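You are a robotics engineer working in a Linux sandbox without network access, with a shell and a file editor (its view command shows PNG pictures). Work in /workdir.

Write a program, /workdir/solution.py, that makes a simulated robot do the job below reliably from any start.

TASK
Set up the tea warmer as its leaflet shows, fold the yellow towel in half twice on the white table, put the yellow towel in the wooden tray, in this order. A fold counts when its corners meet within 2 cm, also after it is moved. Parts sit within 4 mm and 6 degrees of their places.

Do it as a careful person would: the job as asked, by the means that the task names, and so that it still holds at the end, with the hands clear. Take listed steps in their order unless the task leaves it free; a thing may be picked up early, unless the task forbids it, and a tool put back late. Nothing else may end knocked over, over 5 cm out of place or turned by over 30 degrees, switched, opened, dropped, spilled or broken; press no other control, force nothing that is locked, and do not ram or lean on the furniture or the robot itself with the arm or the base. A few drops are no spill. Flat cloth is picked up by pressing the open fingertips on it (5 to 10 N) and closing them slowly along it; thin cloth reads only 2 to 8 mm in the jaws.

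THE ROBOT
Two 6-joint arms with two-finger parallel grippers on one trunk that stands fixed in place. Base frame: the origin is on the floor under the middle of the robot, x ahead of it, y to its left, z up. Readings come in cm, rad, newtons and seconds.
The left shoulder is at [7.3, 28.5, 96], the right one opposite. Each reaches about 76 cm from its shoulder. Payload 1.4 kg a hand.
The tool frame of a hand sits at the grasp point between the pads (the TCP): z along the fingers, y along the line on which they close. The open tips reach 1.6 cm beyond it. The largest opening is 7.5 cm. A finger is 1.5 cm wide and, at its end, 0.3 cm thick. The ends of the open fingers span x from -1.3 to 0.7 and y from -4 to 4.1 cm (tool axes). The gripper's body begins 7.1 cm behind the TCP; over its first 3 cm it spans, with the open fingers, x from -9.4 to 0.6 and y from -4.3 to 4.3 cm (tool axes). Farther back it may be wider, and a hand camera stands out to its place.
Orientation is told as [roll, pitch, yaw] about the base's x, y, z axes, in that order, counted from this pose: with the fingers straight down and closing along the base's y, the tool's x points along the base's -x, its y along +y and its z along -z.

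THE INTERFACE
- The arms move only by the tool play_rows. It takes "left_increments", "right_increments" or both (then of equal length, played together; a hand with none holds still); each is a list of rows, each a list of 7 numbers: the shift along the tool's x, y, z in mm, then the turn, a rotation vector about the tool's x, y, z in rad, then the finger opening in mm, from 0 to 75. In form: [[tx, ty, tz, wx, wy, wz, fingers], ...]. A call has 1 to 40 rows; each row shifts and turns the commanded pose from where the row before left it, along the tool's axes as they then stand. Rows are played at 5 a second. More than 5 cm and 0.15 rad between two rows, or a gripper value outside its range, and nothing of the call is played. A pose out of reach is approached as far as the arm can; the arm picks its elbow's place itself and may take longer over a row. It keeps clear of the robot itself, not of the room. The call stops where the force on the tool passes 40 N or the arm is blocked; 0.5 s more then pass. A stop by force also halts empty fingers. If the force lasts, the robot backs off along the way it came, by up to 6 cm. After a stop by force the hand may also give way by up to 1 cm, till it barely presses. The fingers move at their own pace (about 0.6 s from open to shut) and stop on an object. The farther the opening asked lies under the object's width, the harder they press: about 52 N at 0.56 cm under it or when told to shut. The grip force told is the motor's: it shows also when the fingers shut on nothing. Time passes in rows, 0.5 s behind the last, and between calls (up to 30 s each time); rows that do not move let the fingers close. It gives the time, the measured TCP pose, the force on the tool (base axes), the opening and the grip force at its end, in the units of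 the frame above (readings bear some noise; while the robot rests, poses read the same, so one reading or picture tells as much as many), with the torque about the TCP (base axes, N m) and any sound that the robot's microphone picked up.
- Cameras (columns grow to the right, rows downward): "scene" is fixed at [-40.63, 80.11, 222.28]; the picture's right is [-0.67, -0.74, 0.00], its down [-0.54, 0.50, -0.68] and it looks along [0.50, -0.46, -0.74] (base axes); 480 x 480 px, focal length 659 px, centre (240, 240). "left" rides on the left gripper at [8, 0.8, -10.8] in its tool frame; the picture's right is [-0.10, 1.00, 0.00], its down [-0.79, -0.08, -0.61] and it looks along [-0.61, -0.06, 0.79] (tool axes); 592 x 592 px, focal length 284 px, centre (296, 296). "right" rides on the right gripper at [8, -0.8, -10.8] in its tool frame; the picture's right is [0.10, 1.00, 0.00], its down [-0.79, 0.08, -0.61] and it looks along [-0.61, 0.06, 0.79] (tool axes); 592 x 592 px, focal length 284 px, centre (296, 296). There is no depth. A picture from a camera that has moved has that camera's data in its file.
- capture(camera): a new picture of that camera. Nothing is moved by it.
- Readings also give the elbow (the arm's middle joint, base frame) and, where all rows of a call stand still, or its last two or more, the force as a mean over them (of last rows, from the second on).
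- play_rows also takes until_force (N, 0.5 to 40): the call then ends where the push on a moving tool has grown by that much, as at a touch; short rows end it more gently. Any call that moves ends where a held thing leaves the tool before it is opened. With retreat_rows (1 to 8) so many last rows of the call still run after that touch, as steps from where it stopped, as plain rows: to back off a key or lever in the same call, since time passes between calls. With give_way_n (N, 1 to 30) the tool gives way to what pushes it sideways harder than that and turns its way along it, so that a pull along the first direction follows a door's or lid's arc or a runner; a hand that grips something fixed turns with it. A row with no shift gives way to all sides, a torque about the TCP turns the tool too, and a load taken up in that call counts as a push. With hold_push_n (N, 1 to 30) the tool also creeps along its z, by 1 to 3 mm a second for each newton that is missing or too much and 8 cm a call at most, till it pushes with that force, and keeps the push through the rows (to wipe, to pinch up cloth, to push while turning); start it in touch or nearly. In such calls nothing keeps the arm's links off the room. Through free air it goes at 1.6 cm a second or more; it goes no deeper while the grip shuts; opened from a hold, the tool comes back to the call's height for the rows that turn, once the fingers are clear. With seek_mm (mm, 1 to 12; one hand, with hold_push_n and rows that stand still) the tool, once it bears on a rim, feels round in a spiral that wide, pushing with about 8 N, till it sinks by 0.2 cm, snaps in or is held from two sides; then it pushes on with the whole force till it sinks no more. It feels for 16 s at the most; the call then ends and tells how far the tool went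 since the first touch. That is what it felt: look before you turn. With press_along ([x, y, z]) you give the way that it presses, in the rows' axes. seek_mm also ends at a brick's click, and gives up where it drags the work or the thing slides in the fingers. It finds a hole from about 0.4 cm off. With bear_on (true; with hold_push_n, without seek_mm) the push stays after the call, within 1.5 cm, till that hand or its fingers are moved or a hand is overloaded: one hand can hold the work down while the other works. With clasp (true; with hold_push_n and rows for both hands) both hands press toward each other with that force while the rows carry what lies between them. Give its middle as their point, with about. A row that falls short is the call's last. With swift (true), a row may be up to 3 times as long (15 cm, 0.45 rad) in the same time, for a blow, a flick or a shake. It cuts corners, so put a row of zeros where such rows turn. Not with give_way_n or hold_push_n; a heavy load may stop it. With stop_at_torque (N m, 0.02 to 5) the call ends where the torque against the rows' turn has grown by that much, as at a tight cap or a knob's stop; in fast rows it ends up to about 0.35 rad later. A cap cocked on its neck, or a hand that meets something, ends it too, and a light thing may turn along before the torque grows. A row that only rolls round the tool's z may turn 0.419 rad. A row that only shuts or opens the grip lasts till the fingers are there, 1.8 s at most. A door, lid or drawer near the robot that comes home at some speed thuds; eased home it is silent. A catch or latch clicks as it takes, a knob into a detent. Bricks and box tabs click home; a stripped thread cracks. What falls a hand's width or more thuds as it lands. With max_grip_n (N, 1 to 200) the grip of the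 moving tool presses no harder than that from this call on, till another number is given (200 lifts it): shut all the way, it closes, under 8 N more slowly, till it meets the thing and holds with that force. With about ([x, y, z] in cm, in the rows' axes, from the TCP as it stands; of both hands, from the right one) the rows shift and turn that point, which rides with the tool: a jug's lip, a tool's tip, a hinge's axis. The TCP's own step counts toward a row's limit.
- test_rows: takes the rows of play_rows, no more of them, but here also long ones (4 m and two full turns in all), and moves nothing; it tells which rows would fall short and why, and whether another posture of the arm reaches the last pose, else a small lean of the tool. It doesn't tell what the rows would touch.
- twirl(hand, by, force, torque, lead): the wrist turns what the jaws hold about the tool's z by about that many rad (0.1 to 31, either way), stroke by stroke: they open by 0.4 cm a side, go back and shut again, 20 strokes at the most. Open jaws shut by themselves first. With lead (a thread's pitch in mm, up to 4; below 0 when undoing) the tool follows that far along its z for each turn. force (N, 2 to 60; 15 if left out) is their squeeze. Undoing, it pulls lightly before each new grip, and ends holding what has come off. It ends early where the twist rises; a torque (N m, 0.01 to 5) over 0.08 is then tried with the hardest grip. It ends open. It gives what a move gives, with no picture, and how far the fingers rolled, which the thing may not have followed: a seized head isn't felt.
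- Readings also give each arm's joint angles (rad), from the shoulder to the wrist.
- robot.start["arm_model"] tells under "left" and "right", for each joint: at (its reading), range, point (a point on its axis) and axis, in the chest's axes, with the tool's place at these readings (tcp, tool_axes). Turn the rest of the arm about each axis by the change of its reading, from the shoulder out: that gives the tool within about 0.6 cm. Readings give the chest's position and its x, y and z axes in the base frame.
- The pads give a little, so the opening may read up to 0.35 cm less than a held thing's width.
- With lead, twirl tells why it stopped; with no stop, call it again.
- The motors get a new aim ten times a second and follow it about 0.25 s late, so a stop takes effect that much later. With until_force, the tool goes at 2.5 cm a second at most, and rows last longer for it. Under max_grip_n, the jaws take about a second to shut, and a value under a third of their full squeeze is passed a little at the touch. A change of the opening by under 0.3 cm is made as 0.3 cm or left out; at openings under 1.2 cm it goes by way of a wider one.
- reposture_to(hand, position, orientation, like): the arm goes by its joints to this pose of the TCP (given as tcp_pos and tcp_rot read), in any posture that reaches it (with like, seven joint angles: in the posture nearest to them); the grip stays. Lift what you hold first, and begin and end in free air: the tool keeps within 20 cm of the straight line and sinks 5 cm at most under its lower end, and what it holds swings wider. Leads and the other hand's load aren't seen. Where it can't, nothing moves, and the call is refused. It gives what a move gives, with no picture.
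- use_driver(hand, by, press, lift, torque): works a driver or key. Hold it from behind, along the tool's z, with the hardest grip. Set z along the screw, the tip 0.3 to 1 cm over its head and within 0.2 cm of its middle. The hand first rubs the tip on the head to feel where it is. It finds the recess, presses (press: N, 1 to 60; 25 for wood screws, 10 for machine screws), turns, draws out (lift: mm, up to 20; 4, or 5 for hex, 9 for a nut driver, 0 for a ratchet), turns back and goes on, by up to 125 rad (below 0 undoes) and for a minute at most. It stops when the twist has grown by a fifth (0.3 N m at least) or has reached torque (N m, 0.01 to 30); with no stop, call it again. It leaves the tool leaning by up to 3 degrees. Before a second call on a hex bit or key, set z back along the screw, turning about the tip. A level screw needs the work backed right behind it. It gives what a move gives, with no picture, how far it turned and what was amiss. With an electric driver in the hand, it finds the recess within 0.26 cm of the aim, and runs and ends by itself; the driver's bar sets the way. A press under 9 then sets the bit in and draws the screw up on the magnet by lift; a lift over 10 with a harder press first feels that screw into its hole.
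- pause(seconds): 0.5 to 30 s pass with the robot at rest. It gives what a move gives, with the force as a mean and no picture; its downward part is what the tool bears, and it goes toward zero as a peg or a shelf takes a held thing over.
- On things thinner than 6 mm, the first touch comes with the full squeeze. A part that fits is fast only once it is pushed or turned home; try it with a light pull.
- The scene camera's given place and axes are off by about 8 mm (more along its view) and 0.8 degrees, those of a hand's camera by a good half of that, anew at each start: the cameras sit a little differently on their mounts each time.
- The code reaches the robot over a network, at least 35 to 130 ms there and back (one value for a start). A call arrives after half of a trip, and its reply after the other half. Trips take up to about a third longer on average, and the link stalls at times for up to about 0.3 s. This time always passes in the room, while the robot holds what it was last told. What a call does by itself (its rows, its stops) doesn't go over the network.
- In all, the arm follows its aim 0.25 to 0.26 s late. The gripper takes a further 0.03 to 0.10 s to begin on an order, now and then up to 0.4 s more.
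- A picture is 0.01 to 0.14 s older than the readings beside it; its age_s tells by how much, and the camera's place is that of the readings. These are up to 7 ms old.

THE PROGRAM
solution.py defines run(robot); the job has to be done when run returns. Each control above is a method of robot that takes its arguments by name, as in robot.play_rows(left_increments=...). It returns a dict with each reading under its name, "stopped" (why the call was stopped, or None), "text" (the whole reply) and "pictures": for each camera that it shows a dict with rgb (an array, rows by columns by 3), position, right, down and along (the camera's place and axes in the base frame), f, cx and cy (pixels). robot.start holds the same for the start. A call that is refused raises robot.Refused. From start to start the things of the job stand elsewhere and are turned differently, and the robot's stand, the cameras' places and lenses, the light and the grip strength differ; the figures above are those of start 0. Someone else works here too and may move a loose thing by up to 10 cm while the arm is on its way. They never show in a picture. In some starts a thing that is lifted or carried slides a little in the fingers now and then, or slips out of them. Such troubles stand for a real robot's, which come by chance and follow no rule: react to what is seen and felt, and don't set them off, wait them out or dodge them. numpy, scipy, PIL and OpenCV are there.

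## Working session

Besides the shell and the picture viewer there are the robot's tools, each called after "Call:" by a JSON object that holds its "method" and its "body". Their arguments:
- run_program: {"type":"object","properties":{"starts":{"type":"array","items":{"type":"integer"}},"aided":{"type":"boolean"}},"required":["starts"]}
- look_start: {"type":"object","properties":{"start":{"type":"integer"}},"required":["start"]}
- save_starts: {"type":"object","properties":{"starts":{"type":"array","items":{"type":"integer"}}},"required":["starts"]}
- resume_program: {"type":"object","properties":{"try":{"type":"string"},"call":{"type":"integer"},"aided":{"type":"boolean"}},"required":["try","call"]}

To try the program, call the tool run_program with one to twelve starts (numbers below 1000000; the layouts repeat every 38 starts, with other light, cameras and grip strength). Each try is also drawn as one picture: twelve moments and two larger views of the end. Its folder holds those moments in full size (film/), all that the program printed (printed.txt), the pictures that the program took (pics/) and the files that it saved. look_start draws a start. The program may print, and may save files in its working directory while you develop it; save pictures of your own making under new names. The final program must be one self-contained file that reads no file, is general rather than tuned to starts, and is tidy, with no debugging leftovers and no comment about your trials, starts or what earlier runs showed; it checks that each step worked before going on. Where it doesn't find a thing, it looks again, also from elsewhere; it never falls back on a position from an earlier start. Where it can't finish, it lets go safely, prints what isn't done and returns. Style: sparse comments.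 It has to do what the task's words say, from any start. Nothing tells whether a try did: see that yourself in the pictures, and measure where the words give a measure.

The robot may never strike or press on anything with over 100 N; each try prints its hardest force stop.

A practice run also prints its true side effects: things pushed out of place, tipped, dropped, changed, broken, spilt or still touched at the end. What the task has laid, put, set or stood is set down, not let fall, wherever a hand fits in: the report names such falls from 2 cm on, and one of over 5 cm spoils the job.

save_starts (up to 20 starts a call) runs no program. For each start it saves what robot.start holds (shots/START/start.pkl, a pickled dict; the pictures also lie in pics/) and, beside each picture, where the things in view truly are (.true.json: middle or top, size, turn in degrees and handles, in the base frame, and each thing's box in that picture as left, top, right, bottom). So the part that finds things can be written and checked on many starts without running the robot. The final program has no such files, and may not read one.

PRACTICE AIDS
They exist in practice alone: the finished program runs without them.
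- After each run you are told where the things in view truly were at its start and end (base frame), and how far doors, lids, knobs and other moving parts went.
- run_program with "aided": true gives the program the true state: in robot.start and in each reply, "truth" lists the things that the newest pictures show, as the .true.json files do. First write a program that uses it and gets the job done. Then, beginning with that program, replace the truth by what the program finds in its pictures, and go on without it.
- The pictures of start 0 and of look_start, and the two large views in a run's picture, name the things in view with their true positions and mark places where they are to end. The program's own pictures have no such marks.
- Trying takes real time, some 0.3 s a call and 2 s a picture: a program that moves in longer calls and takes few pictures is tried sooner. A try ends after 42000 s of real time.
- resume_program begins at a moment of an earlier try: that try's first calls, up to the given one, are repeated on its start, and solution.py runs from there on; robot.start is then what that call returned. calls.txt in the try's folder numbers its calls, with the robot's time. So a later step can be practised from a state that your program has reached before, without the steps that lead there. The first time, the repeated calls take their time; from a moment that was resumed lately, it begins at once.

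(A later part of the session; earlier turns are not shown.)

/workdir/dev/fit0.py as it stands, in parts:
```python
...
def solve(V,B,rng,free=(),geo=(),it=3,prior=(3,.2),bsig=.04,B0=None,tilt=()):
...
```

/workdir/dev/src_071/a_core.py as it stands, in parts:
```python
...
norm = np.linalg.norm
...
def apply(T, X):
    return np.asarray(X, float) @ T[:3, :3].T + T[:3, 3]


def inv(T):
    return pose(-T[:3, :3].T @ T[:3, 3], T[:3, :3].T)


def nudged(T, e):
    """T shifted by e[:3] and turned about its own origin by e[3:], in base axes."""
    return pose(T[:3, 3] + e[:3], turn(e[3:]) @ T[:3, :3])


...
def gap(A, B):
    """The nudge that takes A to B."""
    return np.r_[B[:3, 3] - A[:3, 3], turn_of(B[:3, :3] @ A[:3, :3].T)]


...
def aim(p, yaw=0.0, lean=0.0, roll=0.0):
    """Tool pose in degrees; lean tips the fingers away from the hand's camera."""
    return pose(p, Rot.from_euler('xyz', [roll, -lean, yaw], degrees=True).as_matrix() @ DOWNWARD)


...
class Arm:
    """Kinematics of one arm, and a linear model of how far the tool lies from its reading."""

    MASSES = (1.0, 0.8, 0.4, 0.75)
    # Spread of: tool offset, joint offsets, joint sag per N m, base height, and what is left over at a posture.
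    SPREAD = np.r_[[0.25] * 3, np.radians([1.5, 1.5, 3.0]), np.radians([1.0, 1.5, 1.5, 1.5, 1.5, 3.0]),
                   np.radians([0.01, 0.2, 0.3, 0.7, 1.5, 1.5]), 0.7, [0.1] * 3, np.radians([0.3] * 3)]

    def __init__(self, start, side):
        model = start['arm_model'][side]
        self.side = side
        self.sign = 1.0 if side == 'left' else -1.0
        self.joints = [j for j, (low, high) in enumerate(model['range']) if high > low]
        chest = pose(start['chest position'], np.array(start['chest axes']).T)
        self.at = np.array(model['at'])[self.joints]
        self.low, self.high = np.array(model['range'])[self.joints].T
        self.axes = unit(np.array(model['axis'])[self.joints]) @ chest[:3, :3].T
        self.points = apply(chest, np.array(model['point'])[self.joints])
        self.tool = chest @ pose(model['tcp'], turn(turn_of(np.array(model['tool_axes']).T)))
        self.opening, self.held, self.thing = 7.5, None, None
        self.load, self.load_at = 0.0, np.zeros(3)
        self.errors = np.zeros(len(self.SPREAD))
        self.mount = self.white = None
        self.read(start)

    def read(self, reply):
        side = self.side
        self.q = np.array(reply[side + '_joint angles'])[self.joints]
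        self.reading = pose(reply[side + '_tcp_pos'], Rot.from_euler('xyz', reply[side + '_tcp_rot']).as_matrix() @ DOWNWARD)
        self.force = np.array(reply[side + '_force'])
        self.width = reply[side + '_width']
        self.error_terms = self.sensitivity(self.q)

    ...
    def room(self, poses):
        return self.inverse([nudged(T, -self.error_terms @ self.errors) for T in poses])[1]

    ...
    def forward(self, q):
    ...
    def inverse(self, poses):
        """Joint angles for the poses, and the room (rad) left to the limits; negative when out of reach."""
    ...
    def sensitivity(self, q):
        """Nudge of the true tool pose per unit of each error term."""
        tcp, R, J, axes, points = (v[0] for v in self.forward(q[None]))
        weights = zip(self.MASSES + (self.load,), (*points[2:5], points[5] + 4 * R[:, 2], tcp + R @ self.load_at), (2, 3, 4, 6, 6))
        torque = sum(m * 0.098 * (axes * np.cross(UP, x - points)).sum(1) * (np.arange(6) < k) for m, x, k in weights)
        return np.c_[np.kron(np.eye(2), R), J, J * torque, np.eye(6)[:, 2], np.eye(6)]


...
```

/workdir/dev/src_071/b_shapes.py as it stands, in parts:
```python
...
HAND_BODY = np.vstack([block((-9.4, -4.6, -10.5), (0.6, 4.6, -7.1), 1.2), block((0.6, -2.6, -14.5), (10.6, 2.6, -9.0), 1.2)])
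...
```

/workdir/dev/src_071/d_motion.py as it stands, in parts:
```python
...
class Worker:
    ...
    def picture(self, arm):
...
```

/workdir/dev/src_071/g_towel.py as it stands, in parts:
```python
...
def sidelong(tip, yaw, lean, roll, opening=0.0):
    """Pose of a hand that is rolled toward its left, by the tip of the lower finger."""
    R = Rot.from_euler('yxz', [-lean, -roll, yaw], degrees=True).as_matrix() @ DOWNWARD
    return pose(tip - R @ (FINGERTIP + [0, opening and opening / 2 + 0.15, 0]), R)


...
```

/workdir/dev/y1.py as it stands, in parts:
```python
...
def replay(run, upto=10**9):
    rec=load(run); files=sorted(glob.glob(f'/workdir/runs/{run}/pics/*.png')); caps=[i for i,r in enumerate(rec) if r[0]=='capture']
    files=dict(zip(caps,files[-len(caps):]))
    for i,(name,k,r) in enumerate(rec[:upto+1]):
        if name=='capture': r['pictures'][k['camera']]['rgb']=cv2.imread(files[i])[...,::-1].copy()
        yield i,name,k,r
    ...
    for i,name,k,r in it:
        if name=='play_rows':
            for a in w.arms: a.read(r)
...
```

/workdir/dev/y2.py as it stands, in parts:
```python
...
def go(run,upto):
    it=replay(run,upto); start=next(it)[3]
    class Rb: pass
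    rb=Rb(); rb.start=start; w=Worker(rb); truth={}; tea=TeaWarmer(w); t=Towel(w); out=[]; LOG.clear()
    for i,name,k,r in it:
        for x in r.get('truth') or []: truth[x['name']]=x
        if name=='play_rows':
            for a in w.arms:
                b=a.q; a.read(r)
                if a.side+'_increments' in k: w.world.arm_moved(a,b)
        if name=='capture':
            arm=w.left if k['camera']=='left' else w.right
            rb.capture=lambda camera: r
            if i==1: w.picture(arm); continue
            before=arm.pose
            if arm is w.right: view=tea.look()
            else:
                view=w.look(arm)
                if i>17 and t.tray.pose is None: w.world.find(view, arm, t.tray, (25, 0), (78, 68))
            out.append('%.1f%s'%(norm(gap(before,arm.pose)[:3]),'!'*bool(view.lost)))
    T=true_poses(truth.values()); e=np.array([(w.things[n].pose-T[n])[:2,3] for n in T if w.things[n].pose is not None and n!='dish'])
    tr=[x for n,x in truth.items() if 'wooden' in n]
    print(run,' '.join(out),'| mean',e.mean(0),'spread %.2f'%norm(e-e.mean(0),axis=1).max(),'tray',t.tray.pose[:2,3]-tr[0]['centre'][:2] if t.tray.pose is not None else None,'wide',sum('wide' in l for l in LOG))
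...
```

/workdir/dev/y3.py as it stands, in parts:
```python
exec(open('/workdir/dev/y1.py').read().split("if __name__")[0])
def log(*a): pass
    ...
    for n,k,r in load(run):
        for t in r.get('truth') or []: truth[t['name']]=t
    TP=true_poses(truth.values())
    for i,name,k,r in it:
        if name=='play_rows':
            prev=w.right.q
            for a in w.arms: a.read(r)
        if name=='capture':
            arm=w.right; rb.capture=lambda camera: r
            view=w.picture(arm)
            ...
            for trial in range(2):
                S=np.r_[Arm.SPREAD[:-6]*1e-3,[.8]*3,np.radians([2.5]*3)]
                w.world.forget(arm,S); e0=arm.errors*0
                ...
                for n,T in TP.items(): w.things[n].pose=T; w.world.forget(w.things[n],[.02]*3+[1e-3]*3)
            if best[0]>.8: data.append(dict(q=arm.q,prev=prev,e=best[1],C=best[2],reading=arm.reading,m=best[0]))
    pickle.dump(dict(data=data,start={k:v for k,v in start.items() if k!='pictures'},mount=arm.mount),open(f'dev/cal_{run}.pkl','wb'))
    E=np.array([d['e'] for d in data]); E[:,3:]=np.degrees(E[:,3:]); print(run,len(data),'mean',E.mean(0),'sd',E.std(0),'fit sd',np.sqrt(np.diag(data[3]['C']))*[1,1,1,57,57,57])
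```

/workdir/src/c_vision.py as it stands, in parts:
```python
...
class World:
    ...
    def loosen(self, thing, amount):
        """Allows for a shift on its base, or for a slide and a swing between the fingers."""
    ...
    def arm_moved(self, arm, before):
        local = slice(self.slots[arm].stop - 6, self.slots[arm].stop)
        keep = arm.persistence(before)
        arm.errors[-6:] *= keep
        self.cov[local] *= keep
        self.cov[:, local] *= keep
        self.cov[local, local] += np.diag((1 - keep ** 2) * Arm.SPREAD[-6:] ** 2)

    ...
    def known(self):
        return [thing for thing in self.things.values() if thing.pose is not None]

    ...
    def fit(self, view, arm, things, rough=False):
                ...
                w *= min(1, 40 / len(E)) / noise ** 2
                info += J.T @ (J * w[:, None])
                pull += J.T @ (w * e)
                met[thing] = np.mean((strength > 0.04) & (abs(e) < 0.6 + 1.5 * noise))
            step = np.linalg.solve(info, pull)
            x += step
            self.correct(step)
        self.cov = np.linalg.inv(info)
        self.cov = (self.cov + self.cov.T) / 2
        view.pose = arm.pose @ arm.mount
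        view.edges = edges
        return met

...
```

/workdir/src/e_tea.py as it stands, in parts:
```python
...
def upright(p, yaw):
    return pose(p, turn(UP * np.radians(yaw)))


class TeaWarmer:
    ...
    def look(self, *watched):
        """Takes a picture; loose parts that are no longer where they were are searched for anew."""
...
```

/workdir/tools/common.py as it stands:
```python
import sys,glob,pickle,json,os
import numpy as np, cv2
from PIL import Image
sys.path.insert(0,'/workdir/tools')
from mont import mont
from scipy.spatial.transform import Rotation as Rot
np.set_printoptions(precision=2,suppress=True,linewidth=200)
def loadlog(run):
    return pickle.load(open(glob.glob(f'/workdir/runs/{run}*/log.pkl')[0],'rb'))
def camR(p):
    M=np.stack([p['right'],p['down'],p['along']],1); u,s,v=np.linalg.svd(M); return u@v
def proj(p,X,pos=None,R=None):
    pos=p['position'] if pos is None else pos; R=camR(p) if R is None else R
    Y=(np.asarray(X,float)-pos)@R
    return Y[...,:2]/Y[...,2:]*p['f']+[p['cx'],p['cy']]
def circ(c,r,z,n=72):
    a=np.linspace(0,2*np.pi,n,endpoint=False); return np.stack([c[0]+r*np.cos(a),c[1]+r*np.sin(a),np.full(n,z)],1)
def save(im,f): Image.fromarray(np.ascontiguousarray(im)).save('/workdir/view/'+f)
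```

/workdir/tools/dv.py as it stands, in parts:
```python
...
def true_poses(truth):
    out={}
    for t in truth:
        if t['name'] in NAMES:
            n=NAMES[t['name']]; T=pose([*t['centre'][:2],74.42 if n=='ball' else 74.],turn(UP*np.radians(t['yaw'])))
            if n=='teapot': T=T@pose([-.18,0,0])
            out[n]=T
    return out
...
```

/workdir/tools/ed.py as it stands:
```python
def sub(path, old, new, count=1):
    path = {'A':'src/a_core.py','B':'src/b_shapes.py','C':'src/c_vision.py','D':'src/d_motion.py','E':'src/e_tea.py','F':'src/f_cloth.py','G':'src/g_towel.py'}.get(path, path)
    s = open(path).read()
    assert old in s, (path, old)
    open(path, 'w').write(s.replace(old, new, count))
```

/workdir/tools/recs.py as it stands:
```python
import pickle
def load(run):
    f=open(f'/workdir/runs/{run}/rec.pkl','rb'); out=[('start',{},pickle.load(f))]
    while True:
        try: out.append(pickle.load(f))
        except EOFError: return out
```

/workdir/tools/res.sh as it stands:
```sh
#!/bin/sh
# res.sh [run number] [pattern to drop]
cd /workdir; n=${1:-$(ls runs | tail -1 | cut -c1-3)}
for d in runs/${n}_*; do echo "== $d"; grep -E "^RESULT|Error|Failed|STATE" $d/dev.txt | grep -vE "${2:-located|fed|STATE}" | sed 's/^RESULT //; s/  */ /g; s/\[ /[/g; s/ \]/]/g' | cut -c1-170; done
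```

```bash
cd /workdir && cat > dev/y4.py <<'E'
exec(open('/workdir/tools/dv.py').read())
np.set_printoptions(precision=2, suppress=True, linewidth=200)
def terms(arm,d):
    q=d['q']; tcp,R,J,axes,points=(v[0] for v in arm.forward(q[None])); S=arm.sensitivity(q)
    tq=np.array([S[:,12+j]@J[:,j]/(J[:,j]@J[:,j]) for j in range(6)])
    base=np.eye(6); base[:3,3:]=np.cross(np.eye(3),tcp-points[0]).T
    return dict(toolt=S[:,:3],toolr=S[:,3:6]*np.pi/180,off=J*np.pi/180,sag=J*tq*np.pi/180,lash=J*np.tanh(tq/.03)*np.pi/180,dirn=J*np.sign(q-d['prev'])*np.pi/180,baset=base[:,:3],baser=base[:,3:]*np.pi/180,
      scale=J*(q-arm.at)*np.pi/180, cos=J*np.cos(q)*np.pi/180, sin=J*np.sin(q)*np.pi/180),tq
def fit(D,arm,names,pri,show=True):
    A=np.array([np.hstack([terms(arm,d)[0][n] for n in names]) for d in D]); E=np.array([d['e'] for d in D])
    P=np.concatenate([np.broadcast_to(pri[n],terms(arm,D[0])[0][n].shape[1]) for n in names])
    W=np.array([np.linalg.inv(np.linalg.cholesky(d['C']+np.diag(np.r_[[.04]*3,np.radians([.08]*3)]**2))) for d in D]); w=np.ones(len(D))
    for _ in range(4):
        a=((W@A)*w[:,None,None]).reshape(-1,len(P)); b=((W@E[...,None])*w[:,None,None]).ravel()
        x=np.linalg.solve(a.T@a+np.diag(P**-2.),a.T@b); r=E-A@x; chi=norm((W@r[...,None])[...,0],axis=1)/6**.5; w=1/np.maximum(1,chi/np.median(chi)/1.5)
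    print('  ','+'.join(names),'chi %.2f'%np.median(chi),'res',np.median(abs(r),0)*1.48*[1,1,1,57,57,57])
    if show:
        i=0; out=[]
        for n in names: k=terms(arm,D[0])[0][n].shape[1]; out.append(f'{n} {x[i:i+k]}'); i+=k
        print('       ',' '.join(out))
pri=dict(toolt=2,toolr=5,off=5,sag=5,lash=2,dirn=1,baset=2,baser=2,scale=3,cos=3,sin=3)
if __name__=='__main__':
  for f in sorted(glob.glob('dev/cal_*.pkl')):
    S=pickle.load(open(f,'rb')); arm=Arm(S['start'],'right'); D=S['data']; print(f,S['mount'][:3,3])
    for names in (['toolt','toolr','off','sag'],['toolt','toolr','off','sag','baset'],['toolt','toolr','off','sag','baset','baser'],['toolt','toolr','off','sag','baset','lash'],['toolt','toolr','off','sag','baset','dirn'],['toolt','toolr','off','sag','baset','scale']):
        fit(D,arm,names,pri,len(names)<6 )
E
python dev/y4.py
```

```text
dev/cal_072_start0.pkl [  7.74  -0.94 -10.34]
   toolt+toolr+off+sag chi 2.94 res [0.27 0.23 0.13 0.3  0.74 0.23]
        toolt [-0.13  0.12  0.55] toolr [0.08 0.47 1.4 ] off [-0.24  4.6  -7.86  5.18 -0.91  1.46] sag [ 0.   -0.22  0.71 -0.01 -1.81  0.01]
   toolt+toolr+off+sag+baset chi 1.22 res [0.05 0.11 0.05 0.16 0.11 0.14]
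        toolt [-0.14  0.04 -0.1 ] toolr [-0.08  0.16  1.58] off [-0.   -1.19 -0.33  4.9  -0.71  1.59] sag [0.   0.06 0.05 0.31 0.12 0.  ] baset [ 1.87 -0.41 -0.88]
   toolt+toolr+off+sag+baset+baser chi 1.06 res [0.05 0.09 0.04 0.09 0.06 0.13]
   toolt+toolr+off+sag+baset+lash chi 1.21 res [0.05 0.11 0.05 0.15 0.11 0.14]
   toolt+toolr+off+sag+baset+dirn chi 1.05 res [0.04 0.08 0.05 0.17 0.11 0.12]
   toolt+toolr+off+sag+baset+scale chi 1.24 res [0.05 0.11 0.05 0.14 0.1  0.13]
dev/cal_072_start14.pkl [  8.06  -1.16 -11.19]
   toolt+toolr+off+sag chi 2.33 res [0.13 0.23 0.09 0.22 0.44 0.25]
        toolt [-0.12 -0.05  0.4 ] toolr [ 0.05  0.26 -0.44] off [ 0.15  2.5  -2.46  2.97 -0.77 -0.47] sag [ 0.   -0.11 -0.01  0.94 -1.41  0.  ]
   toolt+toolr+off+sag+baset chi 1.41 res [0.06 0.11 0.07 0.16 0.18 0.21]
        toolt [-0.08 -0.08 -0.05] toolr [-0.1   0.03 -0.58] off [-0.18 -1.19  1.26  3.04 -0.7  -0.61] sag [ 0.    0.06 -0.24  0.67 -0.31  0.  ] baset [ 1.25 -0.   -0.68]
   toolt+toolr+off+sag+baset+baser chi 1.26 res [0.06 0.12 0.07 0.12 0.15 0.19]
   toolt+toolr+off+sag+baset+lash chi 1.35 res [0.06 0.12 0.07 0.17 0.17 0.2 ]
   toolt+toolr+off+sag+baset+dirn chi 1.13 res [0.05 0.08 0.07 0.17 0.15 0.15]
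   toolt+toolr+off+sag+baset+scale chi 1.37 res [0.06 0.11 0.07 0.16 0.18 0.21]
dev/cal_072_start15.pkl [  8.43  -1.48 -11.38]
   toolt+toolr+off+sag chi 3.26 res [0.22 0.21 0.12 0.27 0.64 0.19]
        toolt [-0.25 -0.2  -0.35] toolr [-0.95 -0.66 -2.02] off [ 1.05 -6.12  8.74 -5.81  0.56 -2.11] sag [ 0.    0.37 -0.78  1.44  3.14 -0.  ]
   toolt+toolr+off+sag+baset chi 1.22 res [0.07 0.06 0.05 0.16 0.16 0.18]
        toolt [-0.15 -0.17  0.24] toolr [-1.01 -0.36 -2.48] off [ 0.14 -0.77  0.41 -5.18  0.46 -2.56] sag [ 0.    0.09  0.07  0.41  1.19 -0.  ] baset [-1.78  0.48  0.63]
   toolt+toolr+off+sag+baset+baser chi 1.03 res [0.06 0.08 0.03 0.14 0.14 0.13]
   toolt+toolr+off+sag+baset+lash chi 1.21 res [0.08 0.06 0.05 0.17 0.16 0.18]
   toolt+toolr+off+sag+baset+dirn chi 1.09 res [0.06 0.06 0.05 0.15 0.17 0.13]
   toolt+toolr+off+sag+baset+scale chi 1.14 res [0.07 0.06 0.05 0.17 0.16 0.15]
dev/cal_072_start21.pkl [  7.25  -0.84 -10.15]
   toolt+toolr+off+sag chi 4.24 res [0.32 0.45 0.21 0.65 0.74 0.22]
        toolt [-0.02 -0.12 -1.15] toolr [-0.63 -0.52  0.56] off [-1.55 -6.52  3.48 -7.57 -0.08  0.5 ] sag [ 0.    0.44  0.42 -0.24  3.23 -0.  ]
   toolt+toolr+off+sag+baset chi 1.01 res [0.05 0.08 0.06 0.13 0.14 0.1 ]
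        toolt [-0.12  0.06 -0.04] toolr [-0.03  0.03  1.35] off [ 0.27 -0.81 -0.6  -6.   -0.35  1.38] sag [ 0.    0.06  0.13  0.29  0.38 -0.  ] baset [-2.49 -0.49  0.22]
   toolt+toolr+off+sag+baset+baser chi 0.91 res [0.05 0.07 0.03 0.09 0.15 0.11]
   toolt+toolr+off+sag+baset+lash chi 1.02 res [0.05 0.06 0.06 0.15 0.13 0.11]
   toolt+toolr+off+sag+baset+dirn chi 0.98 res [0.06 0.08 0.05 0.14 0.12 0.1 ]
   toolt+toolr+off+sag+baset+scale chi 1.00 res [0.06 0.07 0.06 0.12 0.13 0.13]
```

```bash
cd /workdir && cat > dev/y5.py <<'E'
exec(open('dev/y4.py').read().split("if __name__")[0])
pri=dict(toolt=.15,toolr=np.array([.4,.4,.3]),off=np.array([.6,1,1,5,1,4]),sag=np.array([.01,.1,.2,.5,.7,.1]),baset=2,baser=.3,dirn=.2)
names=['toolt','toolr','off','sag','baset','baser','dirn']
X=[]
for f in sorted(glob.glob('dev/cal_*.pkl')):
    S=pickle.load(open(f,'rb')); arm=Arm(S['start'],'right'); D=S['data']
    A=np.array([np.hstack([terms(arm,d)[0][n] for n in names]) for d in D]); E=np.array([d['e'] for d in D])
    P=np.concatenate([np.broadcast_to(pri[n],terms(arm,D[0])[0][n].shape[1]) for n in names])
    W=np.array([np.linalg.inv(np.linalg.cholesky(d['C']+np.diag(np.r_[[.04]*3,np.radians([.08]*3)]**2))) for d in D])
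    a=(W@A).reshape(-1,len(P)); x=np.linalg.solve(a.T@a+np.diag(P**-2.),a.T@(W@E[...,None]).ravel()); X.append((arm,x)); fit(D,arm,names,pri)
for T in (aim((35,-30,80)),aim((45,-30,80)),aim((35,-30,95)),aim((45,-20,80)),aim((35,-30,80),0,15),aim((35,-30,80),0,-15),None):
    out=[]
    for arm,x in X:
        q=arm.inverse([T])[0][0] if T is not None else arm.q; t=terms(arm,dict(q=q,prev=q))[0]; out.append((np.hstack([t[n] for n in names])@x)[:3])
    print(np.array(out).ravel())
print(terms(arm,dict(q=arm.q,prev=arm.q))[1])
E
python dev/y5.py
```

```text
   toolt+toolr+off+sag+baset+baser+dirn chi 0.79 res [0.05 0.07 0.04 0.1  0.07 0.08]
        toolt [-0.15 -0.06 -0.06] toolr [0.02 0.14 0.04] off [ 0.01 -0.65 -0.81  4.93 -0.47  3.04] sag [0.   0.07 0.11 0.33 0.78 0.  ] baset [ 1.85 -0.35 -0.87] baser [ 0.27 -0.58  0.  ] dirn [-0.09 -0.01  0.02  0.   -0.01 -0.03]
   toolt+toolr+off+sag+baset+baser+dirn chi 0.88 res [0.05 0.07 0.05 0.12 0.18 0.14]
        toolt [-0.1  -0.01 -0.  ] toolr [-0.04  0.07 -0.01] off [-0.19 -0.15 -0.36  2.99 -0.55 -1.33] sag [0.   0.06 0.03 0.41 0.28 0.  ] baset [ 1.15  0.1  -0.54] baser [ 0.07 -0.76 -0.05] dirn [-0.12 -0.03  0.01 -0.02 -0.06 -0.07]
   toolt+toolr+off+sag+baset+baser+dirn chi 0.93 res [0.05 0.07 0.03 0.13 0.15 0.12]
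        toolt [-0.17 -0.01  0.09] toolr [-1.1  -0.32 -0.03] off [ 0.12 -0.92  0.19 -4.93  0.25 -4.97] sag [0.   0.07 0.06 0.25 0.46 0.  ] baset [-1.83  0.44  0.42] baser [-0.34  0.3   0.03] dirn [-0.09 -0.01 -0.   -0.01 -0.06 -0.01]
   toolt+toolr+off+sag+baset+baser+dirn chi 0.85 res [0.05 0.07 0.03 0.1  0.15 0.12]
        toolt [-0.11 -0.01 -0.05] toolr [0.04 0.01 0.02] off [ 0.16 -0.6  -0.52 -5.98 -0.2   2.59] sag [ 0.    0.06  0.12  0.2   0.55 -0.  ] baset [-2.45 -0.43  0.21] baser [ 0.19 -0.31  0.04] dirn [-0.04 -0.02  0.01 -0.02 -0.06 -0.02]
[ 0.41  0.04  0.05  0.26  0.04 -0.32  0.16 -0.01 -0.13  0.29 -0.05  0.04]
[ 0.22  0.05  0.02  0.27 -0.01 -0.22  0.12  0.01 -0.27  0.2  -0.02 -0.02]
[-0.01 -0.05  0.08  0.08  0.02 -0.04  0.21  0.07 -0.17  0.12 -0.1   0.01]
[ 0.21 -0.37  0.06  0.31 -0.27 -0.22  0.06  0.43 -0.34  0.08  0.52  0.  ]
[ 0.36  0.04 -0.38  0.14  0.04 -0.63  0.18 -0.01  0.47  0.3  -0.05  0.77]
[ 0.58  0.04  0.42  0.44  0.04 -0.12  0.   -0.01 -0.71  0.11 -0.05 -0.68]
[ 0.71  1.36 -0.34  0.52  0.97 -0.31 -0.24 -1.13  0.13  0.03 -0.88 -0.03]
[0.   6.29 4.96 0.14 0.   0.  ]
```

```bash
cd /workdir && sed -e "s/prev=w.right.q/prev=w.left.q/; s/arm=w.right; rb/arm=w.left; rb/; s/if name=='capture':/if name=='capture' and k['camera']=='left' and i<130:/; s/cal_{run}/call_{run}/; s/if best\[0\]>.8/if best[0]>.8 and sum(map(len,view.edges.values()))>110/" dev/y3.py > dev/y3l.py && python - <<'E'
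s=open('/workdir/dev/y3l.py').read()
s=s.replace("for t in r.get('truth') or []: truth[t['name']]=t","for t in r.get('truth') or []: truth.setdefault(t['name'],t)")
s=s.replace("TP=true_poses(truth.values())","TP=true_poses(truth.values()); t=truth['wooden tray']; TP['tray']=upright([*t['centre'][:2],74.],t['yaw'])")
s=s.replace("np.radians([2.5]*3)","np.radians([3.5]*3)")
open('/workdir/dev/y3l.py','w').write(s)
E
(python dev/y3l.py 069_start0 069_start21 069_start8 068_start3 > /tmp/a.txt & python dev/y3l.py 069_start14 069_start15 069_start19 068_start34 > /tmp/b.txt; wait; cat /tmp/a.txt /tmp/b.txt)
cat > dev/y6.py <<'E'
exec(open('dev/y4.py').read().split("if __name__")[0])
pri=dict(toolt=.15,toolr=np.array([.6,.4,.3]),off=np.array([.4,.8,.8,5,4,4]),sag=np.array([.01,.1,.2,.5,.7,.1]),baset=2,baser=.3,dirn=.2)
names=['toolt','toolr','off','sag','baset','baser']
for f in sorted(glob.glob('dev/call_*.pkl')):
    S=pickle.load(open(f,'rb')); arm=Arm(S['start'],'left'); D=S['data']
    A=np.array([np.hstack([terms(arm,d)[0][n] for n in names]) for d in D]); E=np.array([d['e'] for d in D])
    P=np.concatenate([np.broadcast_to(pri[n],terms(arm,D[0])[0][n].shape[1]) for n in names])
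    W=np.array([np.linalg.inv(np.linalg.cholesky(d['C']+np.diag(np.r_[[.04]*3,np.radians([.08]*3)]**2))) for d in D])
    a=(W@A).reshape(-1,len(P)); x=np.linalg.solve(a.T@a+np.diag(P**-2.),a.T@(W@E[...,None]).ravel()); fit(D,arm,names,pri,False)
    q=arm.inverse([aim((38,30,88))])[0][0]; t=terms(arm,dict(q=q,prev=q))[0]; print('      off',x[6:12],'at ref',(np.hstack([t[n] for n in names])@x)[:3])
E
python dev/y6.py
```

```text
Traceback (most recent call last):
  File "/workdir/dev/y3l.py", line 29, in <module>
    if best[0]>.8 and sum(map(len,view.edges.values()))>110: data.append(dict(q=arm.q,prev=prev,e=best[1],C=best[2],reading=arm.reading,m=best[0]))
                                                                                           ^^^^
NameError: name 'prev' is not defined
Traceback (most recent call last):
  File "/workdir/dev/y3l.py", line 29, in <module>
    if best[0]>.8 and sum(map(len,view.edges.values()))>110: data.append(dict(q=arm.q,prev=prev,e=best[1],C=best[2],reading=arm.reading,m=best[0]))
                                                                                           ^^^^
NameError: name 'prev' is not defined
```

```bash
cd /workdir && sed -i 's/data=\[\]/data=[]; prev=w.left.q/' dev/y3l.py && (python dev/y3l.py 069_start0 069_start21 069_start8 068_start3 > /tmp/a.txt & python dev/y3l.py 069_start14 069_start15 069_start19 068_start34 > /tmp/b.txt; wait; cat /tmp/a.txt /tmp/b.txt | cut -c1-110); python dev/y6.py
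```

```text
069_start0 15 mean [-0.04  0.4  -0.97  5.55  0.24 -1.07] sd [0.33 0.28 0.43 0.89 1.27 0.7 ] fit sd [0.06 0.17 
069_start21 16 mean [ 0.18  0.35 -0.52  3.5  -0.2  -0.64] sd [0.38 0.26 0.36 0.68 1.02 0.63] fit sd [0.24 0.17
069_start8 22 mean [-0.19 -0.14 -0.25  0.47 -0.85 -2.04] sd [0.26 0.37 0.29 0.73 0.43 0.29] fit sd [0.07 0.03 
068_start3 21 mean [-0.11  0.22 -0.11 -0.16  0.81 -1.09] sd [0.21 0.4  0.22 0.68 0.36 0.49] fit sd [0.1  0.05 
069_start14 17 mean [-0.3  -0.04 -0.05  0.37 -0.9   0.2 ] sd [0.26 0.41 0.47 0.41 0.7  0.54] fit sd [0.04 0.03
069_start15 26 mean [-0.1   0.52 -0.48  1.62  2.28  0.13] sd [0.27 0.45 0.36 1.1  0.51 0.28] fit sd [0.22 0.16
069_start19 25 mean [-0.26 -0.14  0.08 -0.13 -1.09  1.06] sd [0.23 0.28 0.29 0.53 0.55 0.31] fit sd [0.18 0.15
068_start34 27 mean [-0.07 -0.16 -0.12 -1.63  1.35 -0.68] sd [0.13 0.28 0.51 0.73 0.74 0.71] fit sd [0.06 0.05
   toolt+toolr+off+sag+baset+baser chi 1.65 res [0.13 0.13 0.16 0.16 0.35 0.34]
      off [-0.4  -1.13  0.59  1.25 -1.64 -1.19] at ref [-0.06 -0.2   0.13]
   toolt+toolr+off+sag+baset+baser chi 0.88 res [0.19 0.15 0.4  0.15 0.6  0.2 ]
      off [-0.46 -0.37  1.01 -0.17 -2.21 -1.03] at ref [-0.24 -0.23  0.13]
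   toolt+toolr+off+sag+baset+baser chi 1.76 res [0.16 0.23 0.31 0.18 0.47 0.31]
      off [ 0.52  0.57  1.93  3.3   3.48 -1.27] at ref [-0.33  0.03  0.05]
   toolt+toolr+off+sag+baset+baser chi 1.14 res [0.2  0.07 0.17 0.27 0.77 0.18]
      off [-0.27 -0.73  0.86 -0.62 -0.02 -0.06] at ref [-0.37 -0.21  0.15]
   toolt+toolr+off+sag+baset+baser chi 1.12 res [0.12 0.12 0.3  0.47 0.56 0.29]
      off [-0.06 -1.6   1.63  2.01 -0.48  0.26] at ref [-0.14 -0.28  0.09]
   toolt+toolr+off+sag+baset+baser chi 1.29 res [0.15 0.09 0.14 0.3  0.22 0.2 ]
      off [-0.07 -1.53  0.95 -1.51  0.48  1.06] at ref [-0.14 -0.11  0.03]
   toolt+toolr+off+sag+baset+baser chi 1.24 res [0.33 0.14 0.31 0.25 0.28 0.26]
      off [ 0.27 -0.41  1.31  1.3   2.11 -0.52] at ref [-0.12 -0.14  0.16]
   toolt+toolr+off+sag+baset+baser chi 1.25 res [0.14 0.18 0.21 0.14 0.19 0.12]
      off [-0.39 -0.68  0.17 -0.43 -0.72 -2.55] at ref [-0.31 -0.26  0.02]
```

```bash
cd /workdir && python - <<'E'
exec(open('tools/ed.py').read())
sub('A','''    # Spread of: tool offset, joint offsets, joint sag per N m, base height, and what is left over at a posture.
    SPREAD = np.r_[[0.25] * 3, np.radians([1.5, 1.5, 3.0]), np.radians([1.0, 1.5, 1.5, 1.5, 1.5, 3.0]),
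                   np.radians([0.01, 0.2, 0.3, 0.7, 1.5, 1.5]), 0.7, [0.1] * 3, np.radians([0.3] * 3)]
''','''    # Spread of: joint offsets, joint sag per N m, base tilt, tool offset, base shift, and what is left over at a posture.
    SPREAD = np.r_[np.radians([0.5, 1.2, 1.2, 4.5, 2.5, 3.5, 0.01, 0.1, 0.2, 0.6, 0.8, 0.1, 0.3, 0.4]),
                   [0.15] * 3, np.radians([0.7, 0.5, 0.3]), 0.25, 0.25, 0.35, [0.1] * 3, np.radians([0.25] * 3)]
''')
sub('A','''        self.mount = self.white = None
        self.read(start)
''','''        self.mount = self.white = None
        self.zero = np.zeros((6, len(self.SPREAD)))  # the arm reads its place best with the hand hanging ahead of the shoulder
        self.zero[:3, :14] = self.sensitivity(self.kinematic_inverse([aim((38, 30 * self.sign, 88))])[0][0])[:3, :14]
        self.read(start)
'''.replace('kinematic_inverse','inverse'))
sub('A','''        return np.c_[np.kron(np.eye(2), R), J, J * torque, np.eye(6)[:, 2], np.eye(6)]''','''        tilts = np.c_[np.cross(np.eye(3)[:2], tcp - points[0]), np.eye(3)[:2]].T
        return np.c_[J, J * torque, tilts, np.kron(np.eye(2), R), np.eye(6)[:, :3], np.eye(6)] - self.zero''')
E
(python dev/y2.py 069_start0 069_start14 069_start15 069_start19 > /tmp/a.txt & python dev/y2.py 069_start21 069_start8 068_start3 068_start34 > /tmp/b.txt; wait; cat /tmp/a.txt /tmp/b.txt)
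```

```text
069_start0 0.4 0.3 0.2 0.1 0.2 1.9 0.5 0.3 0.2 0.2 0.0 | mean [ 0.45 -0.41] spread 0.27 tray [0.11 0.33] wide 0
069_start14 0.2 0.4 0.1 0.2 0.3 0.9 0.0 0.2 0.3 0.2 | mean [-0.11 -0.79] spread 0.53 tray [0.91 0.24] wide 0
069_start15 0.9 0.1 0.0 0.2 0.1 1.5 0.3 0.0 0.2 0.2 0.1 | mean [-0.07 -0.38] spread 0.31 tray [0.49 0.39] wide 0
069_start19 0.3 0.1 0.2 0.1 0.3 0.5 0.2 0.1 0.2 0.2 0.2 | mean [ 0.41 -0.44] spread 0.30 tray [0.05 0.29] wide 0
069_start21 0.0 1.0 0.5 0.4 0.3 1.2 0.3 0.1 0.3 0.4 0.0 | mean [ 1.28 -0.4 ] spread 0.72 tray [-0.48  0.53] wide 0
069_start8 0.5 0.5 0.3 0.1 0.3 0.8 0.6 0.1 0.4 0.4 0.1 | mean [ 1.63 -0.1 ] spread 0.61 tray [-0.35  1.19] wide 0
068_start3 0.5 0.0 0.2 0.1 0.2 1.0 0.5 0.1 0.2 0.1 0.1 | mean [ 0.21 -0.3 ] spread 0.31 tray [0.35 0.7 ] wide 0
068_start34 0.5 0.2 0.2 0.2 0.1 0.8 0.5 0.5 0.2 0.1 0.1 | mean [ 0.27 -0.38] spread 0.31 tray [0.5  0.63] wide 0
```

```bash
cd /workdir && cat > dev/y7.py <<'E'
exec(open('/workdir/dev/y1.py').read().split("if __name__")[0].replace("exec(open('/workdir/tools/dv.py').read())", "exec(open('/workdir/tools/dv.py').read().replace('/workdir/src/', os.environ.get('SRC','/workdir/src/')))").replace("exec(open","import os\nexec(open",1))
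def log(*a): pass
def debug_look(*a): pass
for run in sys.argv[1:]:
    D=pickle.load(open(f'dev/cal_{run}.pkl','rb'))['data']; it=replay(run); start=next(it)[3]
    class Rb: pass
    rb=Rb(); rb.start=start; w=Worker(rb); tea=TeaWarmer(w); out=[]; lost=0
    for i,name,k,r in it:
        if name=='play_rows':
            for a in w.arms:
                b=a.q; a.read(r)
                if a.side+'_increments' in k: w.world.arm_moved(a,b)
        if name=='capture':
            arm=w.right; rb.capture=lambda camera: r
            if i<3: w.picture(arm); continue
            before=arm.pose; lost+=bool(tea.look().lost)
            for d in D:
                if np.allclose(d['q'],arm.q): T=nudged(d['reading'],d['e']); out.append(np.r_[gap(T,before),gap(T,arm.pose),gap(before,arm.pose)]*np.tile([1,1,1,57,57,57],3)); break
    o=np.array(out)[6:]; print(run,'lost',lost,'bias',o[:,6:12].mean(0),'sd',o[:,6:12].std(0),'innov',o[:,12:].std(0))
E
for S in /workdir/dev/src_071/ /workdir/src/; do (SRC=$S python dev/y7.py 072_start0 072_start21 > /tmp/a.txt & SRC=$S python dev/y7.py 072_start14 072_start15 > /tmp/b.txt; wait; cat /tmp/a.txt /tmp/b.txt); done
```

```text
072_start0 lost 0 bias [-0.31  0.41  0.14 -0.21  0.11  1.29] sd [0.47 0.33 0.08 0.18 0.16 0.16] innov [0.14 0.24 0.14 0.24 0.52 0.25]
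072_start21 lost 0 bias [ 1.57  0.46  0.14 -0.02  0.26 -0.73] sd [0.34 0.13 0.06 0.11 0.17 0.15] innov [0.11 0.15 0.08 0.2  0.29 0.15]
072_start14 lost 2 bias [-0.25 -0.5   0.22 -0.07  0.12 -0.06] sd [0.26 0.15 0.06 0.09 0.15 0.19] innov [0.16 0.17 0.18 0.19 0.42 0.18]
072_start15 lost 0 bias [ 0.88 -0.47  0.18 -0.12  0.09 -0.85] sd [0.34 0.14 0.05 0.12 0.19 0.12] innov [0.09 0.18 0.14 0.16 0.43 0.21]
072_start0 lost 1 bias [ 0.   -0.04  0.1  -0.16  0.18 -0.01] sd [0.05 0.1  0.07 0.19 0.1  0.09] innov [0.1  0.12 0.05 0.08 0.15 0.15]
072_start21 lost 0 bias [-1.44  0.4   0.13 -0.08  0.17 -6.99] sd [0.87 0.7  0.06 0.13 0.17 0.19] innov [0.15 0.13 0.05 0.24 0.26 0.17]
072_start14 lost 2 bias [-0.51 -0.48  0.23 -0.05  0.16 -2.69] sd [0.35 0.23 0.06 0.08 0.15 0.19] innov [0.12 0.12 0.17 0.17 0.31 0.17]
072_start15 lost 5 bias [ 0.15 -0.38  0.17 -0.06  0.06 -7.14] sd [0.7  0.52 0.06 0.16 0.25 0.21] innov [0.15 0.15 0.05 0.22 0.42 0.18]
```

```bash
cd /workdir && python - <<'E'
exec(open('tools/ed.py').read())
sub('C','''        self.cov = (self.cov + self.cov.T) / 2
''','''        self.cov = (self.cov + self.cov.T) / 2
        for thing in self.known():  # what the linear model misses in a large correction
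            self.loosen(thing, 0.15 * norm(x[self.slots[thing]][:2]))
''')
E
(python dev/y7.py 072_start0 072_start21 > /tmp/a.txt &  python dev/y7.py 072_start14 072_start15 > /tmp/b.txt; wait; cat /tmp/a.txt /tmp/b.txt)
```

```text
072_start0 lost 0 bias [-0.02 -0.04  0.1  -0.18  0.17 -0.11] sd [0.06 0.09 0.07 0.19 0.1  0.11] innov [0.1  0.12 0.05 0.09 0.16 0.16]
072_start21 lost 0 bias [-0.38  0.12  0.14 -0.06  0.17 -1.57] sd [0.23 0.13 0.05 0.11 0.16 0.22] innov [0.08 0.05 0.05 0.12 0.15 0.11]
072_start14 lost 2 bias [-0.11 -0.13  0.19 -0.04  0.17 -0.47] sd [0.15 0.13 0.06 0.08 0.14 0.15] innov [0.11 0.11 0.17 0.13 0.28 0.16]
072_start15 lost 0 bias [-0.05 -0.12  0.16 -0.13  0.05 -2.59] sd [0.28 0.17 0.05 0.12 0.2  0.21] innov [0.05 0.08 0.06 0.14 0.18 0.13]
```

```bash
cd /workdir && grep -n "linear model misses" -A1 src/c_vision.py && sed -i 's/self.loosen(thing, 0.15 \* norm(x/self.loosen(thing, 0.4 * norm(x/' src/c_vision.py && (python dev/y7.py 072_start0 072_start21 > /tmp/a.txt &  python dev/y7.py 072_start14 072_start15 > /tmp/b.txt; wait; cat /tmp/a.txt /tmp/b.txt); (python dev/y2.py 069_start0 069_start14 069_start15 069_start19 > /tmp/a.txt & python dev/y2.py 069_start21 069_start8 068_start3 068_start34 > /tmp/b.txt; wait; cat /tmp/a.txt /tmp/b.txt)
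```

```text
312:        for thing in self.known():  # what the linear model misses in a large correction
313-            self.loosen(thing, 0.15 * norm(x[self.slots[thing]][:2]))
072_start0 lost 0 bias [-0.02 -0.04  0.09 -0.19  0.16 -0.08] sd [0.06 0.1  0.07 0.2  0.1  0.12] innov [0.1  0.12 0.05 0.09 0.17 0.15]
072_start21 lost 0 bias [-0.12  0.04  0.13 -0.05  0.15 -0.21] sd [0.09 0.08 0.05 0.11 0.16 0.17] innov [0.07 0.05 0.05 0.11 0.14 0.12]
072_start14 lost 2 bias [-0.07 -0.1   0.19 -0.07  0.14 -0.26] sd [0.13 0.12 0.1  0.19 0.29 0.1 ] innov [0.1  0.11 0.11 0.14 0.15 0.17]
072_start15 lost 0 bias [-0.09 -0.06  0.15 -0.14  0.03 -1.53] sd [0.18 0.11 0.05 0.12 0.2  0.19] innov [0.04 0.07 0.05 0.13 0.16 0.13]
069_start0 0.4 0.2 0.2 0.1 0.2 2.0 0.5 0.3 0.2 0.2 0.1 | mean [ 0.55 -0.59] spread 0.67 tray [0.17 0.42] wide 0
069_start14 0.3 0.2 0.2 0.1 0.3 0.5 0.0 0.3 0.3 0.2 | mean [ 0.66 -0.87] spread 0.53 tray [0.48 0.49] wide 0
069_start15 1.0 0.2 0.1 0.3 0.2 1.5 0.3 0.1 0.1 0.1 0.1 | mean [-0.15 -0.39] spread 0.46 tray [0.52 0.3 ] wide 0
069_start19 0.3 0.1 0.2 0.1 0.1 0.5 0.3 0.0 0.2 0.2 0.1 | mean [ 0.32 -0.47] spread 0.28 tray [0.09 0.22] wide 0
069_start21 0.0 1.1 0.2 0.2 0.1 1.4 0.3 0.3 0.2 0.2 0.1 | mean [ 0.35 -0.38] spread 0.34 tray [-0.03  0.45] wide 0
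069_start8 0.5 0.4 0.2 0.0 0.2 0.6 0.4 0.1 0.2 0.1 0.1 | mean [ 1.13 -0.36] spread 0.65 tray [0.13 0.97] wide 0
068_start3 0.5 0.0 0.1 0.1! 0.2 1.0 0.6 0.2 0.1 0.1 0.1 | mean [ 0.26 -0.34] spread 0.66 tray [0.32 0.71] wide 0
068_start34 0.5 0.2 0.1 0.1 0.1 0.9 0.6 0.6 0.2 0.1 0.1 | mean [ 0.35 -0.45] spread 0.54 tray [0.35 0.66] wide 0
```

```bash
cd /workdir && sed -i 's/self.loosen(thing, 0.4 \* norm(x/self.loosen(thing, 0.3 * norm(x/' src/c_vision.py; for r in 067 068; do tools/res.sh $r | grep -E "==|fold2|turned|taken|tail|end" ; done; python - <<'E'
import pickle,sys
sys.path.insert(0,'tools'); from recs import load
s=load('069_start8')[0][2]; print(s['arm_model']['left']['range'])
E
cat dev/v3.txt | head -40
```

```text
== runs/067_start2
turned # 146 0-3 [-1.2 0. 0.4] 1-2 [0.9 0. -0.1] 0-1 [-1.1 0.2 0.8] 3-2 [1. 0.2 0.3] max 1.4 top 76.8 open 0.27
taken 0.35
taken # 154 0-3 [-1. -0.4 0.2] 1-2 [0.9 -0.1 -0.1] 0-1 [-0.9 -0.2 0.6] 3-2 [1. 0.1 0.3] max 1.1 top 77.1 open 0.26
tail [3.3 3.8 4. 4.4] [1.3 0.6 0.7 1.]
end # 165 0-3 [-0.5 -1.1 0.3] 1-2 [0.9 -0.2 -0.1] 0-1 [-0.4 -0.5 0.7] 3-2 [1. 0.4 0.3] max 1.2 top 77.3 open 0.27
== runs/068_start14
fold2 # 112 0-3 [-0.3 -0.1 0.3] 1-2 [-0.1 1. -0.1] 0-1 [-0.4 -0.4 0.7] 3-2 [-0.2 0.7 0.3] max 1.0 top 76.8 open 0.28
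turned # 134 0-3 [-0.1 0.3 0.2] 1-2 [1. 0. -0.1] 0-1 [-0.4 0.5 0.7] 3-2 [0.7 0.2 0.4] max 1.0 top 76.6 open 0.28
== runs/068_start21
fold2 # 126 0-3 [-0.2 0.6 0.4] 1-2 [0. 1.2 0.] 0-1 [2.8 0.9 0.6] 3-2 [3. 1.5 0.2] max 3.6 top 76.2 open 0.3
turned # 162 0-3 [0.2 0.4 0.3] 1-2 [1.2 0. 0.] 0-1 [0.4 -2.1 0.8] 3-2 [1.4 -2.5 0.5] max 2.9 top 75.9 open 0.3
taken 0.0
taken # 169 0-3 [0.2 0.4 0.3] 1-2 [1.2 0. 0.] 0-1 [0.4 -2.1 0.8] 3-2 [1.4 -2.5 0.5] max 2.9 top 75.9 open 0.3
tail [-34.1 -32. -32. -34.5] [0.9 0.1 0.1 0.6]
end # 180 0-3 [0.2 0.4 0.3] 1-2 [1.2 0. 0.] 0-1 [0.4 -2.1 0.8] 3-2 [1.4 -2.5 0.5] max 2.9 top 75.9 open 0.3
== runs/068_start3
fold2 # 127 0-3 [-0.8 -0.2 0.4] 1-2 [-0.9 0.8 -0.1] 0-1 [-0.8 -0.1 0.9] 3-2 [-0.9 0.9 0.4] max 2.0 top 77.9 open 0.28
turned # 149 0-3 [-0.2 0.8 0.4] 1-2 [0.9 0.6 -0.1] 0-1 [-0.1 0.9 0.9] 3-2 [1. 0.7 0.4] max 1.9 top 77.3 open 0.28
taken 0.27
taken # 157 0-3 [-0.2 0.4 0.4] 1-2 [1. 0.4 -0.1] 0-1 [-0.1 0.9 1.] 3-2 [1.1 0.9 0.5] max 1.8 top 77.4 open 0.27
tail [3.8 2.5 2.5 3.8] [1.5 0.6 0.7 1.1]
end # 168 0-3 [-0.1 0. 0.4] 1-2 [1. 0. -0.1] 0-1 [-0.4 1.3 0.9] 3-2 [0.7 1.3 0.4] max 1.6 top 77.9 open 0.27
== runs/068_start34
fold2 # 157 0-3 [-0.8 0.1 0.9] 1-2 [-0.8 0.6 -0.1] 0-1 [-0.8 0.2 1.4] 3-2 [-0.8 0.7 0.4] max 2.2 top 77.3 open 0.28
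turned # 180 0-3 [0.2 0.7 0.9] 1-2 [0.8 0.7 -0.1] 0-1 [0.2 0.8 1.4] 3-2 [0.8 0.8 0.4] max 2.2 top 76.8 open 0.28
taken 0.29
taken # 187 0-3 [0.1 0.7 0.8] 1-2 [0.7 0.6 -0.1] 0-1 [0.2 0.8 1.4] 3-2 [0.8 0.7 0.5] max 2.1 top 77.1 open 0.27
tail [3.5 2.1 2. 2.9] [1.7 0.6 0.7 1.1]
end # 198 0-3 [-0.2 0.6 0.6] 1-2 [0.9 0.1 -0.1] 0-1 [-0.7 1.4 1.1] 3-2 [0.4 0.9 0.4] max 1.9 top 79.0 open 0.27
[[-2.58309, 3.01942], [-1.53589, 2.05949], [0.0, 0.0], [0.03491, 3.05433], [-1.53589, 1.53589], [0.03491, 3.10669], [-2.05949, 2.05949]]
V='''
arms = w.arms
def mark(tag):
    debug_picture(t, L); C = truth_of(t)[0]; a, b = tip_of(L), tip_of(R)
    log('RESULT', tag, 'L', (a[0] - C[0, 0]).round(1), (C[3, 0] - a[0]).round(1), 'R', (b[0] - C[1, 0]).round(1), (C[2, 0] - b[0]).round(1), 'z', (C[:, 2] - 74).round(1), 'tips', np.round([a[2] - 74, b[2] - 74], 2), 'roll', np.degrees([x.pose[2, 1] for x in arms]).round(1), [x.width for x in arms], 'dx', np.round([a[0], b[0]], 2))
for a in arms: a.opening = NARROW
mark('narrow'); t.ease(arms, 0.65); mark('eased'); debug_picture(t, R)
for o in (1.6, 0.8, 0): t.slide_jaws(arms, o); mark(o); debug_picture(t, R)
G = {a: a.pose for a in arms}
for z in (9, 18): w.follow({a: a.within_reach([raised(G[a], z)], FINGERTIP) for a in arms}, 1.8); mark(z); debug_picture(t, R)
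'''
```

```bash
cd /workdir && cat > dev/y8.py <<'E'
exec(open('/workdir/tools/dv.py').read())
from recs import load
np.set_printoptions(precision=2, suppress=True, linewidth=200)
s=load('069_start8')[0][2]; arm=Arm(s,'left')
for c in [(41.5,-7.1),(41.5,7.9),(46.5,-7.1),(46.5,2.9),(51.5,-7.1),(51.5,12.9),(56.5,-7.1),(56.5,12.9)]:
    p=np.array([c[0]-3,c[1]+3,74.])
    print(c,' | '.join(str(arm.room([sidelong(p,0,l,r,3.6) for l in (0,15,30)])) for r in (50,60,70)))
print(np.ptp(HAND_BODY,axis=0)); 
for r in (50,55,60,65):
    T=sidelong(np.array([0,0,0.]),0,15,r,3.6); X=apply(T,HAND_BODY); i=X[:,2].argmin(); print(r,X[i], X[X[:,1]>12][:,2].min() if (X[:,1]>12).any() else None)
E
python dev/y8.py; grep -n "HAND_BODY\|FINGER" src/b_shapes.py
```

```text
(41.5, -7.1) [0.51 0.73 0.69] | [0.36 0.6  0.4 ] | [0.22 0.43 0.11]
(41.5, 7.9) [0.38 0.48 0.52] | [0.2  0.31 0.39] | [0.02 0.14 0.09]
(46.5, -7.1) [0.48 0.69 0.83] | [0.33 0.55 0.56] | [0.18 0.43 0.28]
(46.5, 2.9) [0.4  0.54 0.75] | [0.23 0.38 0.52] | [0.06 0.23 0.24]
(51.5, -7.1) [0.46 0.65 0.9 ] | [0.3  0.51 0.72] | [0.16 0.39 0.46]
(51.5, 12.9) [0.36 0.41 0.53] | [0.19 0.23 0.37] | [0.02 0.06 0.23]
(56.5, -7.1) [0.01 0.62 0.86] | [0.29 0.48 0.74] | [0.14 0.36 0.63]
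(56.5, 12.9) [0.36 0.41 0.53] | [0.19 0.23 0.37] | [0.01 0.06 0.24]
[20.   9.2  7.4]
50 [-2.2   8.13  3.36] 6.766339559057272
55 [-2.2   8.39  2.64] 5.183628400659252
60 [-2.2   8.59  1.9 ] 3.972230592924198
65 [-2.2   8.72  1.14] 2.67597233842596
155:FINGER_OUTLINE = np.array([[0.74, 2.38, -5.2], [0.69, 0.76, -1.2], [0.68, 0.28, 1.55], [0.59, 0.01, 1.52],
175:FINGER, COARSE_FINGER = finger_cloud(0.15), finger_cloud(0.5)
176:HAND_BODY = np.vstack([block((-9.4, -4.6, -10.5), (0.6, 4.6, -7.1), 1.2), block((0.6, -2.6, -14.5), (10.6, 2.6, -9.0), 1.2)])
```

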